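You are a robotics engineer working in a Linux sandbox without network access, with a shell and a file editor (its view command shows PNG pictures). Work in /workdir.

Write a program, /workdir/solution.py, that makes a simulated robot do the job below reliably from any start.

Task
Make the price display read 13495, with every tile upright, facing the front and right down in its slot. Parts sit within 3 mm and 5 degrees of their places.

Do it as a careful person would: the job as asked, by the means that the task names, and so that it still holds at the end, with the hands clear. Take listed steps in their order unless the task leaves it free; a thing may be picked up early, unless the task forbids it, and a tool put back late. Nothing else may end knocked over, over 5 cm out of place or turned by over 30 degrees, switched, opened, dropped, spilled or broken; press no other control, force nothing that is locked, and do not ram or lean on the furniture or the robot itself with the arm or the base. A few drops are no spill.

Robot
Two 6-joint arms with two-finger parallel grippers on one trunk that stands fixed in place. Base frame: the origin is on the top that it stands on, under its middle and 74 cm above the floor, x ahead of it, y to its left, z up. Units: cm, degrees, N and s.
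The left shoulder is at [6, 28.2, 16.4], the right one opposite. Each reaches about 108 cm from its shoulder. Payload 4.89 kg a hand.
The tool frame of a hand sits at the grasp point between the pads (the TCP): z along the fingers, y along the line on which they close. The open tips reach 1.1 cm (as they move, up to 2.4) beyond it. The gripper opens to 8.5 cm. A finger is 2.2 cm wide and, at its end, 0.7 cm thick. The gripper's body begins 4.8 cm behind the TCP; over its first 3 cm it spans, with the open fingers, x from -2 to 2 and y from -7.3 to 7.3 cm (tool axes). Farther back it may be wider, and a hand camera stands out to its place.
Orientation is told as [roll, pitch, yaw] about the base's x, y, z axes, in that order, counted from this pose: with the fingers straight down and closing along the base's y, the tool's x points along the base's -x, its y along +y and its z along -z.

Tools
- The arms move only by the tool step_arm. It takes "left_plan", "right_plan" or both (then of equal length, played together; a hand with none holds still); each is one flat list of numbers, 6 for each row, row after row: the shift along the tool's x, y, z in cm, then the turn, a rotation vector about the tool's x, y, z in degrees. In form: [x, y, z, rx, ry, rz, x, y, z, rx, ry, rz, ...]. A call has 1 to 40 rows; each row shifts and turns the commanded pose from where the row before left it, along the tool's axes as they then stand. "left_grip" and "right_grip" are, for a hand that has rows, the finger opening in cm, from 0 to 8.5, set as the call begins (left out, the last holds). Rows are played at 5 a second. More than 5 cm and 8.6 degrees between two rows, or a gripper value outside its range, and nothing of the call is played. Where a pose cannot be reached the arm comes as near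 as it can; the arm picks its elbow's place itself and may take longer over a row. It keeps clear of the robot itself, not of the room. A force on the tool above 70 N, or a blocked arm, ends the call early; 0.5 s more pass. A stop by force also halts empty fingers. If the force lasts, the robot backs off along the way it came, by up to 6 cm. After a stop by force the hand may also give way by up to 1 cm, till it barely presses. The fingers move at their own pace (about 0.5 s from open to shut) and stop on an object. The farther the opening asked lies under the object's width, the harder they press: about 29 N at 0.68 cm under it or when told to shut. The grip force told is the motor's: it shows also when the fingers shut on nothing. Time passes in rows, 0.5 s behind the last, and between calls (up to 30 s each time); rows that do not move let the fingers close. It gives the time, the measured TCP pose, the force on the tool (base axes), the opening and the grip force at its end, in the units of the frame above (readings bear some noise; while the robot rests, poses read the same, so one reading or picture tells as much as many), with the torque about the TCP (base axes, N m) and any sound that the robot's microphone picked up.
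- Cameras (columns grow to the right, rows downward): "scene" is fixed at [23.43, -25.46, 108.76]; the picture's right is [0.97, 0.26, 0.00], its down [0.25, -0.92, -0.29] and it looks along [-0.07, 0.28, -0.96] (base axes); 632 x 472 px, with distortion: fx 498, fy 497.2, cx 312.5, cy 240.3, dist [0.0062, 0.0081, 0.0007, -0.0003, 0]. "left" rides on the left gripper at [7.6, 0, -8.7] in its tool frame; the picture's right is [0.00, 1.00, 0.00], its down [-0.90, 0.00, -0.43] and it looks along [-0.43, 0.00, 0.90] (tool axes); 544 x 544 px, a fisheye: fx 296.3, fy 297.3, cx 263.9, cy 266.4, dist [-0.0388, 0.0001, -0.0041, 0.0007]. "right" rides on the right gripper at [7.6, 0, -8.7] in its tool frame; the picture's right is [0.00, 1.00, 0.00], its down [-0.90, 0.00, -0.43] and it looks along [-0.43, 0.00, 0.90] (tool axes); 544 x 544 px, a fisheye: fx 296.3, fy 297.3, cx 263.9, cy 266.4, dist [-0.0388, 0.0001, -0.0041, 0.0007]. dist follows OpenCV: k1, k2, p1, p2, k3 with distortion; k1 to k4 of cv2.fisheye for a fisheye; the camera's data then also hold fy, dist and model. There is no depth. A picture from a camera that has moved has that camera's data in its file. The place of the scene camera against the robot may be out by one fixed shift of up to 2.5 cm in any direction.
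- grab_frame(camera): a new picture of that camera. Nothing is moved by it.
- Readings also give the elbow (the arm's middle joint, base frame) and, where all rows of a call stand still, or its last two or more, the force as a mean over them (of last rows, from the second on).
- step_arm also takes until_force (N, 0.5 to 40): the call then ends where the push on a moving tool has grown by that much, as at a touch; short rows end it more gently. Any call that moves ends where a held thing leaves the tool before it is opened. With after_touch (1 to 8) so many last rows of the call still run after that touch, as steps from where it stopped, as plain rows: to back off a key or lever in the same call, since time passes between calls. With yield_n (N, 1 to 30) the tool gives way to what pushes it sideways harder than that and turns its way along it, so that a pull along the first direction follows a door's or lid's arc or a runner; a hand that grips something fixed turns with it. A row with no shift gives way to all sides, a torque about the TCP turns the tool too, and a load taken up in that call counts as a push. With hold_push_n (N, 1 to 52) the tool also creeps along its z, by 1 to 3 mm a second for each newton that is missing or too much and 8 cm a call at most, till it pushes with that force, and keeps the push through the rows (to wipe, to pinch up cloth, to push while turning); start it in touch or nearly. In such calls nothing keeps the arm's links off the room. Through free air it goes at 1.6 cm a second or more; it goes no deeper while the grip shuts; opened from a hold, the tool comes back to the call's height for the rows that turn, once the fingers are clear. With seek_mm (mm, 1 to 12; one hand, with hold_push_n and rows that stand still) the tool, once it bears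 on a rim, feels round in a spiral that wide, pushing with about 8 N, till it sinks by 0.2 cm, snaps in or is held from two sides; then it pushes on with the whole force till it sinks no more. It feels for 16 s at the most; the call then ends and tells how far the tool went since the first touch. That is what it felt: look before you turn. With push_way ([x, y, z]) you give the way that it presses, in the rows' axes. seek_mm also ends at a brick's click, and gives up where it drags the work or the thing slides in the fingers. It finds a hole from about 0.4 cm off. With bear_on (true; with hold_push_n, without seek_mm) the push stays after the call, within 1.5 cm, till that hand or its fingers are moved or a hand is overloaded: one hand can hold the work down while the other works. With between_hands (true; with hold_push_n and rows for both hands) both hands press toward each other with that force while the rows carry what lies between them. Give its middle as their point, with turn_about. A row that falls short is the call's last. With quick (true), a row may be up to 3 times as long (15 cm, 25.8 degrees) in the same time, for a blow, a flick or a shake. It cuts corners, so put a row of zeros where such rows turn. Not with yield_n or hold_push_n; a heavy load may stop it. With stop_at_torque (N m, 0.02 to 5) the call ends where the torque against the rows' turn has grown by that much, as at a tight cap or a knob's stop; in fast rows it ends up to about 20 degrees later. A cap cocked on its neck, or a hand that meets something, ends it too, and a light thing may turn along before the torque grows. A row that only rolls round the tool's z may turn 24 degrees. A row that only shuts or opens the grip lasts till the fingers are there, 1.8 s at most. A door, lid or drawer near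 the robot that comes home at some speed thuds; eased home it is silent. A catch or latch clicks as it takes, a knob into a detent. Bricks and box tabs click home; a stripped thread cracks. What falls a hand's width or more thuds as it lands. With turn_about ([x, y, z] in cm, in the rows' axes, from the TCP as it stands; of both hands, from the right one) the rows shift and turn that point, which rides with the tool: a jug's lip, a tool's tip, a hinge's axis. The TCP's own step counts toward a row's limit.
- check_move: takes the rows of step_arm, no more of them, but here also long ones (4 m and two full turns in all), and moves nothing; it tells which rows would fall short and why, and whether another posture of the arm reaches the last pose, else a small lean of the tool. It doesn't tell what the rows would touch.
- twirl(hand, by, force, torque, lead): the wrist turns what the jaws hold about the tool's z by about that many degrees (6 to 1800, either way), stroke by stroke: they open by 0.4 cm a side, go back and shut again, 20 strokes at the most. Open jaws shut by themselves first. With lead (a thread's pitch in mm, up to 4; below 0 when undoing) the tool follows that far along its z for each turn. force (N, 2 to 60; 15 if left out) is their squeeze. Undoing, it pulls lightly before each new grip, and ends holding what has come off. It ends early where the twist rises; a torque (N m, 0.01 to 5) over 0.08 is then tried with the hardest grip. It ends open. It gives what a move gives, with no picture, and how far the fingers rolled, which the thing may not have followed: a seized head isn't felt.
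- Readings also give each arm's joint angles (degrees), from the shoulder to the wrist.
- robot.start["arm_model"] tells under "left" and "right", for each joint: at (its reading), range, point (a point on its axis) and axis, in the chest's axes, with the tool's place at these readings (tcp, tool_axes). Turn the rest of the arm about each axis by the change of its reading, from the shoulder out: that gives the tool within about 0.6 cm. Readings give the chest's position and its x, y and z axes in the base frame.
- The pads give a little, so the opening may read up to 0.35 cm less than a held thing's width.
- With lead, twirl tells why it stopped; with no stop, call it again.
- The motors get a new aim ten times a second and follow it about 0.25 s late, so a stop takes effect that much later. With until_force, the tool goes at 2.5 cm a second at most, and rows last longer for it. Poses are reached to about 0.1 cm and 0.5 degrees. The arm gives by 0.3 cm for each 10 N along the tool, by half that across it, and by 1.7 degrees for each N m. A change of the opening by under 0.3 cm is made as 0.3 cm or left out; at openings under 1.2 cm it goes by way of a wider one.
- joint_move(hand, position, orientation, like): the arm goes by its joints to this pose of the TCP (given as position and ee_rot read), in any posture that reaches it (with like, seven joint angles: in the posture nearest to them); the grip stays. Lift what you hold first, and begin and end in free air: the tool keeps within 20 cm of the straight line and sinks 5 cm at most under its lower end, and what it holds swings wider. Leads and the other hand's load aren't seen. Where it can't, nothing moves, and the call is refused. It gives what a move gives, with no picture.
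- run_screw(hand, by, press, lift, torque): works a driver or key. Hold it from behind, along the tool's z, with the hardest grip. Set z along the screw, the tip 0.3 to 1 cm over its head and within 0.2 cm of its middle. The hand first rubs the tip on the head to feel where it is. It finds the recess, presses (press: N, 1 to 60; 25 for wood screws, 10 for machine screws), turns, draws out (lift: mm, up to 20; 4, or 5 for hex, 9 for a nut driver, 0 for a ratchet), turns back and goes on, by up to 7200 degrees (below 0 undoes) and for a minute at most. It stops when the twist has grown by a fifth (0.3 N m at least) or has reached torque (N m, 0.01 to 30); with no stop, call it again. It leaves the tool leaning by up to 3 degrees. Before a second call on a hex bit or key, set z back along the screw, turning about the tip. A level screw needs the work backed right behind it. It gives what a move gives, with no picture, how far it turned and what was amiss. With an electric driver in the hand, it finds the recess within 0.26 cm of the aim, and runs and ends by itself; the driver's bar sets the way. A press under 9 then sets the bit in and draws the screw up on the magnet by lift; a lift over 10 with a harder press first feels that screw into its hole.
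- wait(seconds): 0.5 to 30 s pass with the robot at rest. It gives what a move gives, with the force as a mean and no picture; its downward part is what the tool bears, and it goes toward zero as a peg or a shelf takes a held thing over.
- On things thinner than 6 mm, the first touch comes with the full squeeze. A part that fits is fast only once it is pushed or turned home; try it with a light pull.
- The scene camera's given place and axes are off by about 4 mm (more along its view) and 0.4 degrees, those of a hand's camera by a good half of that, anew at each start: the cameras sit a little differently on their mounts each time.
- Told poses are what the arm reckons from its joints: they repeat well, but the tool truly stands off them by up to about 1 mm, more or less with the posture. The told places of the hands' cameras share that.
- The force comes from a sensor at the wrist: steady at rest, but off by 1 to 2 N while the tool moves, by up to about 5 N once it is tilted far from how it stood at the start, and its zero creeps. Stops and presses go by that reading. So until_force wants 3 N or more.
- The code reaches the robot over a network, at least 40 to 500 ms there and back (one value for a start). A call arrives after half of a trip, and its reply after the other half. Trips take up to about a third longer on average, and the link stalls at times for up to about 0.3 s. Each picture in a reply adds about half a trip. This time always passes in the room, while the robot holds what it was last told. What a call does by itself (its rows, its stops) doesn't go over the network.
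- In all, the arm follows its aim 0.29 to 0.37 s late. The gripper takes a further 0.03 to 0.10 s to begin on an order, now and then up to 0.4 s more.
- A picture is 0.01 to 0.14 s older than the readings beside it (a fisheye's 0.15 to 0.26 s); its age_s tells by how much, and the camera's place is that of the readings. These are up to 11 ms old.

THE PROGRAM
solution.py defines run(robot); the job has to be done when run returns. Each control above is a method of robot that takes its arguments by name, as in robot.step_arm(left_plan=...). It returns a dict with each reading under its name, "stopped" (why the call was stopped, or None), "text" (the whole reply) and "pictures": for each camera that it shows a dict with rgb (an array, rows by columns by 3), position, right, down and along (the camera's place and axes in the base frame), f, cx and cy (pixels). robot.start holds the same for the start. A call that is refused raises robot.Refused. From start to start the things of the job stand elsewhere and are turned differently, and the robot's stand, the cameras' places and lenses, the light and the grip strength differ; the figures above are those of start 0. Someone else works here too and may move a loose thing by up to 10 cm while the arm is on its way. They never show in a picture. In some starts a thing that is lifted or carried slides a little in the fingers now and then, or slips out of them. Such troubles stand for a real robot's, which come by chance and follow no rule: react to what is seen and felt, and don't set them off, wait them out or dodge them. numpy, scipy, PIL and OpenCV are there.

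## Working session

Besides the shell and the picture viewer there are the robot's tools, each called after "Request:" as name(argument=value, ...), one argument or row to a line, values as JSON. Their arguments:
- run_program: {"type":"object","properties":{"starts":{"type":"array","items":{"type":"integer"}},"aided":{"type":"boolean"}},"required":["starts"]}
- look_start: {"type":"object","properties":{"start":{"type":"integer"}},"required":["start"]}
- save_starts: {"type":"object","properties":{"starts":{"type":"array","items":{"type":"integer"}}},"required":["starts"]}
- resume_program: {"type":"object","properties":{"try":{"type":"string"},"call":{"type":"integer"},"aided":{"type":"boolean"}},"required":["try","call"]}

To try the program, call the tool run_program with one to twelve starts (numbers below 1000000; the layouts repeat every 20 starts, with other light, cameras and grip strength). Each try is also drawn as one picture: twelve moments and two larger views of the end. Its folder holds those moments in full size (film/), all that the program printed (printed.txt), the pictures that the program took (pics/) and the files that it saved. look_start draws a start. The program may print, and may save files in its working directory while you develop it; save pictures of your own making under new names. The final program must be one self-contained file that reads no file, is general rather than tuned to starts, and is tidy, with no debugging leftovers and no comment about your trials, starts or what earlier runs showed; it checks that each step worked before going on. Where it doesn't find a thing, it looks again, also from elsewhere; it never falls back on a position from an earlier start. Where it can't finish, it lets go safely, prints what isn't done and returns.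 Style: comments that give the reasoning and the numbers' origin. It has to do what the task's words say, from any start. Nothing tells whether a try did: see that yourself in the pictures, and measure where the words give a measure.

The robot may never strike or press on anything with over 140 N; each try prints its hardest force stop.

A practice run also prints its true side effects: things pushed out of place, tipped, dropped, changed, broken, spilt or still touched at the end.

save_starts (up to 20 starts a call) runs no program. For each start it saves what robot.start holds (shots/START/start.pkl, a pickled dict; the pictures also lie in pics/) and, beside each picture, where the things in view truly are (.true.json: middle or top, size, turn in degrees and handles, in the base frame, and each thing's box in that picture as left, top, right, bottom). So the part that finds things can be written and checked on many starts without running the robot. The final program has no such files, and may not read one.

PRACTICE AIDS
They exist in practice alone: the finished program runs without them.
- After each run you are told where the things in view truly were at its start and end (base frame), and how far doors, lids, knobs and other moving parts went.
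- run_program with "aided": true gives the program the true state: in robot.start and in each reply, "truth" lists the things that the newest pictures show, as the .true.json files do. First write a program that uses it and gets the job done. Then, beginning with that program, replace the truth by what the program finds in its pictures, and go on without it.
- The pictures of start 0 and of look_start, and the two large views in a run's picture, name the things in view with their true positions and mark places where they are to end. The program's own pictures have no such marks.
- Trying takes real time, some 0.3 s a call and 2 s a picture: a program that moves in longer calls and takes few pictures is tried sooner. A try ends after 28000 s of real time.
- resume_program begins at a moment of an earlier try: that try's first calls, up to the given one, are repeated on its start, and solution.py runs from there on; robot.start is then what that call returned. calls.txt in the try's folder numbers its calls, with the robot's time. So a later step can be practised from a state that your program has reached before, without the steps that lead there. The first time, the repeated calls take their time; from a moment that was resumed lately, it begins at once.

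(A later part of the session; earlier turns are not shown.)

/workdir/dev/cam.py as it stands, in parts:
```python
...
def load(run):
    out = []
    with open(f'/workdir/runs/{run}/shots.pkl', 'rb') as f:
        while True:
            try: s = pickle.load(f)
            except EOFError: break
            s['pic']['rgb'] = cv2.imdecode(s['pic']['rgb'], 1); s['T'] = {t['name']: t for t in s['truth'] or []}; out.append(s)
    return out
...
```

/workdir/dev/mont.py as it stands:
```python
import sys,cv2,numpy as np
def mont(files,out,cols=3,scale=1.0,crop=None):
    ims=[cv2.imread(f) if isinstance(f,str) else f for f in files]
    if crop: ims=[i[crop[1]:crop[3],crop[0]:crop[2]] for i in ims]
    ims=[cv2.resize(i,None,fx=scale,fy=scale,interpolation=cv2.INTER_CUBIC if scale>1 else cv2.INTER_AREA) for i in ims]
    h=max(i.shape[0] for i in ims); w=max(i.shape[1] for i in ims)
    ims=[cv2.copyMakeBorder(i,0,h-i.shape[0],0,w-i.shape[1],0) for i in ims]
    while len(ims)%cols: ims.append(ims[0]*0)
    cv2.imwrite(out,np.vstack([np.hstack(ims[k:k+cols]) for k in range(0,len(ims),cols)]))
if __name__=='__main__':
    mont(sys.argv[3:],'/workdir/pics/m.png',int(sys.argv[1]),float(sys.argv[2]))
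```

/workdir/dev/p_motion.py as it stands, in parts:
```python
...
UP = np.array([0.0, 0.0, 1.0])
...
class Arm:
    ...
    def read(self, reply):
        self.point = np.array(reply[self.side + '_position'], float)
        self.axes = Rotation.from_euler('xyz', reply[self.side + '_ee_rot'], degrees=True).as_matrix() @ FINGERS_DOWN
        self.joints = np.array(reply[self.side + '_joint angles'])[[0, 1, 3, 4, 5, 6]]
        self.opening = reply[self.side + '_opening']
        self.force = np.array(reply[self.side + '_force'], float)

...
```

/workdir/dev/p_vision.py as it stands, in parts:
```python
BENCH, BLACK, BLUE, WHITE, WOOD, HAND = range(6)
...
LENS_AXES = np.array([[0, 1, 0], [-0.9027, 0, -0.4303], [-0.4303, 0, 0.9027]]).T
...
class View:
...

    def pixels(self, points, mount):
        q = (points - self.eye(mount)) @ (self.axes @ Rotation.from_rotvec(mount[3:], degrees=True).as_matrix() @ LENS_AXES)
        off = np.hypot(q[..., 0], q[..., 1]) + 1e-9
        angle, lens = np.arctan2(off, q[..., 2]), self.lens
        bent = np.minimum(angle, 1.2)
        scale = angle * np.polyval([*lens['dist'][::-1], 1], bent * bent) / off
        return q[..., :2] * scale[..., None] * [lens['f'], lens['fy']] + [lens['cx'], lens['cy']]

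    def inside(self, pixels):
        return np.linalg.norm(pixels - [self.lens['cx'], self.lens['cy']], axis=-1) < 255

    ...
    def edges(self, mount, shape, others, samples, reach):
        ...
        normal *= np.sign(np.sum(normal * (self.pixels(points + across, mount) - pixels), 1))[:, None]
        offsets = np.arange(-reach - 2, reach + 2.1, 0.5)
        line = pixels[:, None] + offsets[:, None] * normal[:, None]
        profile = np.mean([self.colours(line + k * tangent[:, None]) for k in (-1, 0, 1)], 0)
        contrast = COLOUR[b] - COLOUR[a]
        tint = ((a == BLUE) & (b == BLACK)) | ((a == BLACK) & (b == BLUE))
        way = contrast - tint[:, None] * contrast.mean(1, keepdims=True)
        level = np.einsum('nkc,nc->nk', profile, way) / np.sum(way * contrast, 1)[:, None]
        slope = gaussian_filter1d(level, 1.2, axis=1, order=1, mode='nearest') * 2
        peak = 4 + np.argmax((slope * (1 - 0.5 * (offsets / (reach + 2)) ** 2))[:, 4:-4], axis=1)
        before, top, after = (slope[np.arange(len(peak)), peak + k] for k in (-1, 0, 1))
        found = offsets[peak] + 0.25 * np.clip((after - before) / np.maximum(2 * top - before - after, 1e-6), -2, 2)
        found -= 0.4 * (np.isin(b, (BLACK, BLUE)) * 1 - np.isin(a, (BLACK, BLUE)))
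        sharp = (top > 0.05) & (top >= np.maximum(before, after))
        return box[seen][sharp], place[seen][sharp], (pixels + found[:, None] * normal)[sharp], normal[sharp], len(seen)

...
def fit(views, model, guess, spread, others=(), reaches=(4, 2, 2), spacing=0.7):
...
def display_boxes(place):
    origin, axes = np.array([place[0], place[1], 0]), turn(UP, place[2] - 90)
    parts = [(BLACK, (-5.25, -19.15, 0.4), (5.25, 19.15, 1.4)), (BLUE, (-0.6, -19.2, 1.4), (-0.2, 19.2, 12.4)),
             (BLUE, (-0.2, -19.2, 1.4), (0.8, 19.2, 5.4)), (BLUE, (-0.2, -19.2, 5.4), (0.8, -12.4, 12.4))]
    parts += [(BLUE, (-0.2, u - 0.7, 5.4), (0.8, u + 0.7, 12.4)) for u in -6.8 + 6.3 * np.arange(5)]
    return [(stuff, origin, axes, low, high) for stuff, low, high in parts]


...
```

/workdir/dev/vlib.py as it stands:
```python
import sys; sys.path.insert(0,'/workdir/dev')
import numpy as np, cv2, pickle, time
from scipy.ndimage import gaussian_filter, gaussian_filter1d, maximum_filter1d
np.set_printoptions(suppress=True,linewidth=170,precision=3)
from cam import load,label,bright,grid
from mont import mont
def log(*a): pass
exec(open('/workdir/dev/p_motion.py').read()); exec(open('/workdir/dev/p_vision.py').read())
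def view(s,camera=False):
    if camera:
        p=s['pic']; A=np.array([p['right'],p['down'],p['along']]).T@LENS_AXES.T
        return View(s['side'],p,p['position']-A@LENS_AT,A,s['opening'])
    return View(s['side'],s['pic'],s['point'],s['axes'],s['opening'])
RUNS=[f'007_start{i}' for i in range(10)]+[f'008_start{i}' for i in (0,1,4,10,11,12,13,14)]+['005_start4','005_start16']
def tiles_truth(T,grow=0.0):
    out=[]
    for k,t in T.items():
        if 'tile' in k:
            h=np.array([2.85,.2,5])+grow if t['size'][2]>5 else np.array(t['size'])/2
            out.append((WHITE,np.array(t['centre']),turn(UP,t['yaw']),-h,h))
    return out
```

```bash
cd /workdir/dev; python - <<'E'
s=open('p_vision.py').read()
s=s.replace('''    def inside(self, pixels):''','''    def rays(self, pixels, mount):
        flat = (pixels - [self.lens['cx'], self.lens['cy']]) / [self.lens['f'], self.lens['fy']]
        bent, angles = np.linalg.norm(flat, axis=-1, keepdims=True) + 1e-9, np.linspace(0, 1.4, 100)
        angle = np.interp(bent, angles * np.polyval([*self.lens['dist'][::-1], 1], angles ** 2), angles)
        return np.c_[flat / bent * np.sin(angle), np.cos(angle)] @ self.facing(mount).T

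    def inside(self, pixels):''')
s=s.replace('''    def pixels(self, points, mount):
        q = (points - self.eye(mount)) @ (self.axes @ Rotation.from_rotvec(mount[3:], degrees=True).as_matrix() @ LENS_AXES)
''','''    def facing(self, mount):
        return self.axes @ Rotation.from_rotvec(mount[3:], degrees=True).as_matrix() @ LENS_AXES

    def pixels(self, points, mount):
        q = (points - self.eye(mount)) @ self.facing(mount)
''')
s=s.replace('''axis=1, order=1, mode='nearest') * 2
''','''axis=1, order=1, mode='nearest') * 2
        tile = (a == WHITE) | (b == WHITE)
        slope[tile] = np.linalg.norm(gaussian_filter1d(profile[tile], 1.2, axis=1, order=1, mode='nearest'), axis=2) / 50
''')
s+='''

HALF_TILE = np.array([0.2, 2.85, 5.0])


def tile_shaped(view, mount):
    eye, poses = view.eye(mount), []
    steep = np.sqrt(sum(gaussian_filter(view.image, (1, 1, 0), order) ** 2 for order in ((1, 0, 0), (0, 1, 0))).sum(2))
    for limit in (2, 4, 8, 16):
        even = cv2.morphologyEx((steep < limit).astype(np.uint8), cv2.MORPH_OPEN, np.ones((3, 3)))
        count, labels, stats, _ = cv2.connectedComponentsWithStats(even, connectivity=4)
        for label in np.flatnonzero((stats[:, 4] > 300) & (stats[:, 4] < 15000)):
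            patch = cv2.dilate((labels == label).astype(np.uint8), np.ones((5, 5)))
            rim = cv2.findContours(patch, cv2.RETR_EXTERNAL, cv2.CHAIN_APPROX_NONE)[0][0][:, 0]
            if view.image[patch > 0].mean() < 80 or not view.inside(rim).all():
                continue
            rays = view.rays(rim, mount)
            facing = Rotation.align_vectors(rays.mean(0), UP)[0].as_matrix()
            flat = rays @ facing
            hull = cv2.convexHull((flat[:, :2] / flat[:, 2:]).astype(np.float32))
            corners = cv2.approxPolyN(hull, 4)[0]
            if len(corners) != 4 or cv2.contourArea(hull) < 0.85 * cv2.contourArea(corners):
                continue
            for first in (0, 1):
                rectangle = np.roll([[1, 1, 0], [-1, 1, 0], [-1, -1, 0], [1, -1, 0]], first, 0) * HALF_TILE[[1, 2, 0]]
                _, turns, shifts, errors = cv2.solvePnPGeneric(rectangle, corners.astype(float), np.eye(3), None, flags=cv2.SOLVEPNP_IPPE)
                for rotation, shift, error in zip(turns, shifts, errors):
                    centre, axes = eye + facing @ shift[:, 0], (facing @ cv2.Rodrigues(rotation)[0])[:, [2, 0, 1]]
                    if error[0] * view.lens['f'] < 3 and -3 < centre[2] - np.abs(axes[2]) @ HALF_TILE < 5:
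                        poses.append((centre, axes))
    return poses


def fit_tile(views, mounts, centre, axes, others):
    def model(x):
        return [(WHITE, centre + x[:3], Rotation.from_rotvec(x[3:], degrees=True).as_matrix() @ axes, -HALF_TILE, HALF_TILE)], mounts

    x, share = fit(views, model, np.zeros(6), [1.5] * 3 + [10] * 3, others, (10, 6, 3, 2))
    return share, *model(x)[0][0][1:3]
'''
open('p_vision.py','w').write(s)
E
cat > t_loose.py <<'E'
from vlib import *
import re
names={1:'one',3:'three',4:'four',9:'nine',5:'five',2:'two',7:'seven',8:'eight'}
num=lambda t:np.array([float(v) for v in re.findall(r'-?\d+\.?\d*(?:e[-+]\d+)?',t)])
def setup(run):
    cal=num(open(f'/workdir/runs/{run}/log.txt').read().split('calibrated')[1].split(']')[0])
    return load(run),cal[:3],dict(left=cal[3:9],right=cal[9:15])
def draw(im,v,mount,c,A,col):
    P=np.array([c+A@(HALF_TILE*[0,a,b]) for a,b in ((1,1),(-1,1),(-1,-1),(1,-1),(1,1))])
    P=np.concatenate([np.linspace(a,b,6) for a,b in zip(P,P[1:])])
    cv2.polylines(im,[(v.pixels(P,mount)*16).astype(np.int32)],False,col,1,cv2.LINE_AA,4)
if __name__=='__main__':
  for st in (2,3,6,7,13,15,18,29):
    S,disp,M=setup(f'011_start{st}'); A=[s for s in S if s['tag']=='all']; V=[view(s) for s in A]
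    T={}
    for s in A: T.update(s['T'])
    t0=time.time(); C=[p for v in V for p in tile_shaped(v,M[v.side])]; t1=time.time()
    others=[(HAND,)+b[1:] for b in display_boxes(disp)]
    print(st,len(V),len(C),round(t1-t0,1))
    for k,t in T.items():
        if 'tile' in k and (t.get('tilt',0)>5 or abs(t['centre'][2]-5.8)>.2):
            near=sorted(C,key=lambda p:np.linalg.norm(p[0]-t['centre']))[:4]
            t0=time.time();R=[fit_tile(V,M,*p,others) for p in near]
            b=max(R,key=lambda r:r[0])
            print('   ',k[6:-5],t['centre'],t.get('tilt'),'| nearest',[round(np.linalg.norm(p[0]-t['centre']),1) for p in near],'share',[round(r[0],2) for r in R],'err',(b[1]-t['centre']).round(2),'tilt',round(np.degrees(np.arccos(abs(b[2][2,2])))),round((time.time()-t0)/4,2))
E
python t_loose.py | sed 's/np.float64//g'
```

```text
2 9 70 2.2
    one [29.8, 20.8, 2.9] 90 | nearest [(0.4), (0.5), (6.5), (6.5)] share [(0.34), (0.61), (0.44), (0.3)] err [-0.07 -0.04 -0.04] tilt 89 0.11
    three [26.6, 7.0, 2.4] 88 | nearest [(1.1), (1.2), (1.2), (5.2)] share [(0.65), (0.65), (0.71), (0.26)] err [-0.03  0.05  0.02] tilt 87 0.07
    nine [29.4, 6.8, 2.5] 79 | nearest [(2.1), (2.3), (2.4), (2.6)] share [(0.65), (0.65), (0.26), (0.71)] err [-2.83  0.25 -0.08] tilt 87 0.07
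    five [31.5, 22.8, 2.9] 90 | nearest [(2.9), (3.0), (5.7), (5.8)] share [(0.34), (0.61), (0.44), (0.3)] err [-1.77 -2.04 -0.04] tilt 89 0.07
3 9 163 1.5
    one [34.0, 13.9, 6.6] 12 | nearest [(1.0), (1.2), (1.3), (1.4)] share [(0.38), (0.37), (0.23), (0.22)] err [ 0.06 -0.23 -0.24] tilt 6 0.07
    three [34.0, 36.3, 6.7] 13 | nearest [(0.7), (0.9), (2.3), (2.5)] share [(0.43), (0.47), (0.51), (0.37)] err [-0.35 -0.59  2.66] tilt 16 0.06
    four [29.3, -0.8, 2.7] 59 | nearest [(0.1), (0.2), (0.3), (0.6)] share [(0.86), (0.89), (0.89), (0.87)] err [-0.01  0.05  0.12] tilt 59 0.07
    nine [27.0, 8.2, 1.0] 98 | nearest [(0.1), (0.1), (0.1), (0.1)] share [(0.89), (0.89), (0.88), (0.89)] err [-0.05  0.04  0.15] tilt 82 0.11
    five [21.6, 20.1, 1.3] 78 | nearest [(0.1), (0.1), (0.1), (0.2)] share [(0.91), (0.91), (0.94), (0.92)] err [-0.09  0.04  0.13] tilt 78 0.1
6 10 144 1.6
    one [42.6, 12.7, 7.8] 0 | nearest [(0.4), (0.6), (0.6), (0.8)] share [(0.49), (0.4), (0.42), (0.4)] err [ 0.45 -0.16 -0.86] tilt 6 0.08
    three [35.2, -0.9, 2.9] 90 | nearest [(10.0), (10.1), (10.5), (10.5)] share [(0.57), (0.57), (0.43), (0.53)] err [ 8.32 -3.8   4.71] tilt 6 0.09
    nine [51.0, -34.5, 0.2] 90 | nearest [(0.4), (0.4), (0.4), (0.6)] share [(0.95), (0.93), (0.92), (0.92)] err [ 0.22 -0.02  0.25] tilt 89 0.07
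    five [42.1, 23.8, 4.6] 24 | nearest [(0.4), (0.5), (0.5), (0.7)] share [(0.51), (0.63), (0.63), (0.21)] err [-0.13  0.02  0.24] tilt 24 0.08
7 10 143 2.5
    one [38.7, 12.3, 6.4] 45 | nearest [(2.8), (3.3), (3.4), (3.4)] share [(0.54), (0.46), (0.44), (0.53)] err [ 0.88 -1.73 -1.04] tilt 87 0.14
    three [36.3, 20.6, 4.3] 32 | nearest [(0.5), (0.5), (0.6), (0.8)] share [(0.81), (0.83), (0.81), (0.27)] err [-0.11  0.08  0.15] tilt 31 0.13
    four [31.1, -19.1, 0.2] 90 | nearest [(2.1), (2.1), (2.2), (2.3)] share [(0.39), (0.34), (0.35), (0.45)] err [-0.19 -0.75  1.86] tilt 61 0.12
    nine [33.3, -4.4, 1.8] 71 | nearest [(0.1), (0.1), (0.2), (0.2)] share [(0.92), (0.92), (0.92), (0.92)] err [-0.01  0.01  0.08] tilt 70 0.14
13 10 151 3.1
    one [19.2, 9.0, 2.3] 93 | nearest [(1.0), (1.1), (3.5), (3.7)] share [(0.54), (0.35), (0.34), (0.51)] err [-1.02 -1.45 -0.36] tilt 85 0.12
    three [28.1, 0.3, 0.2] 90 | nearest [(0.4), (0.4), (0.4), (0.7)] share [(0.89), (0.89), (0.88), (0.9)] err [-0.01  0.01  0.19] tilt 90 0.12
    four [17.8, 5.5, 3.4] 131 | nearest [(2.5), (2.6), (2.6), (2.7)] share [(0.0), (0.0), (0.0), (0.0)] err [-2.4  -0.45  0.7 ] tilt 10 0.05
    nine [16.3, -30.8, 0.2] 90 | nearest [(0.2), (0.4), (1.0), (1.1)] share [(0.89), (0.86), (0.85), (0.88)] err [ 0.05 -0.01  0.2 ] tilt 89 0.07
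15 9 83 1.7
    one [27.4, 8.7, 3.3] 50 | nearest [(0.9), (1.1), (1.5), (1.6)] share [(0.54), (0.25), (0.27), (0.36)] err [-1.85  0.59  2.03] tilt 41 0.06
    three [32.4, 37.7, 5.7] 90 | nearest [(0.7), (3.4), (3.4), (11.3)] share [(0.35), (0.33), (0.42), (0.25)] err [ 0.89  0.35 -2.91] tilt 69 0.06
    four [28.3, -5.8, 1.3] 90 | nearest [(0.9), (1.3), (2.2), (2.6)] share [(0.45), (0.34), (0.43), (0.25)] err [0.37 0.06 0.51] tilt 85 0.07
    nine [29.6, 2.1, 1.7] 91 | nearest [(6.4), (7.2), (7.5), (7.5)] share [(0.32), (0.29), (0.45), (0.48)] err [-3.76  5.52 -0.94] tilt 61 0.07
    five [32.0, 23.6, 4.6] 24 | nearest [(0.5), (0.7), (0.7), (1.1)] share [(0.58), (0.57), (0.59), (0.28)] err [0.42 0.02 1.03] tilt 24 0.07
18 10 135 1.8
    three [26.2, 29.6, 1.0] 81 | nearest [(0.9), (0.9), (1.0), (1.1)] share [(0.94), (0.95), (0.95), (0.96)] err [ 0.01 -0.    0.05] tilt 80 0.06
    four [44.1, -11.3, 6.8] 14 | nearest [(1.0), (1.1), (1.5), (2.4)] share [(0.44), (0.58), (0.51), (0.5)] err [-0.19 -0.04 -0.56] tilt 14 0.08
    nine [37.9, -26.4, 1.8] 106 | nearest [(0.4), (0.6), (0.9), (1.1)] share [(0.9), (0.45), (0.91), (0.9)] err [-0.1  -0.09  0.11] tilt 73 0.06
    five [39.2, 22.5, 1.6] 90 | nearest [(0.1), (0.2), (0.2), (0.2)] share [(0.87), (0.86), (0.87), (0.85)] err [-0.01  0.02  0.1 ] tilt 89 0.07
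29 8 156 1.5
    one [24.8, 3.6, 3.5] 48 | nearest [(0.4), (0.8), (1.0), (1.1)] share [(0.56), (0.53), (0.52), (0.55)] err [ 0.29 -0.19  0.08] tilt 51 0.07
    three [23.8, 26.4, 2.2] 68 | nearest [(0.3), (0.3), (0.4), (0.5)] share [(0.88), (0.89), (0.9), (0.39)] err [-0.06  0.05  0.31] tilt 68 0.07
    four [25.3, 3.2, 3.4] 48 | nearest [(0.4), (0.6), (0.7), (0.8)] share [(0.56), (0.54), (0.28), (0.29)] err [-0.21  0.21  0.18] tilt 51 0.12
    nine [26.9, 8.6, 0.2] 90 | nearest [(0.1), (0.2), (0.3), (0.3)] share [(0.78), (0.79), (0.75), (0.77)] err [0.09 0.02 0.18] tilt 90 0.1
    five [24.6, 22.7, 2.2] 68 | nearest [(0.7), (2.6), (3.1), (3.2)] share [(0.36), (0.39), (0.48), (0.9)] err [-0.86  3.75  0.31] tilt 68 0.07
```

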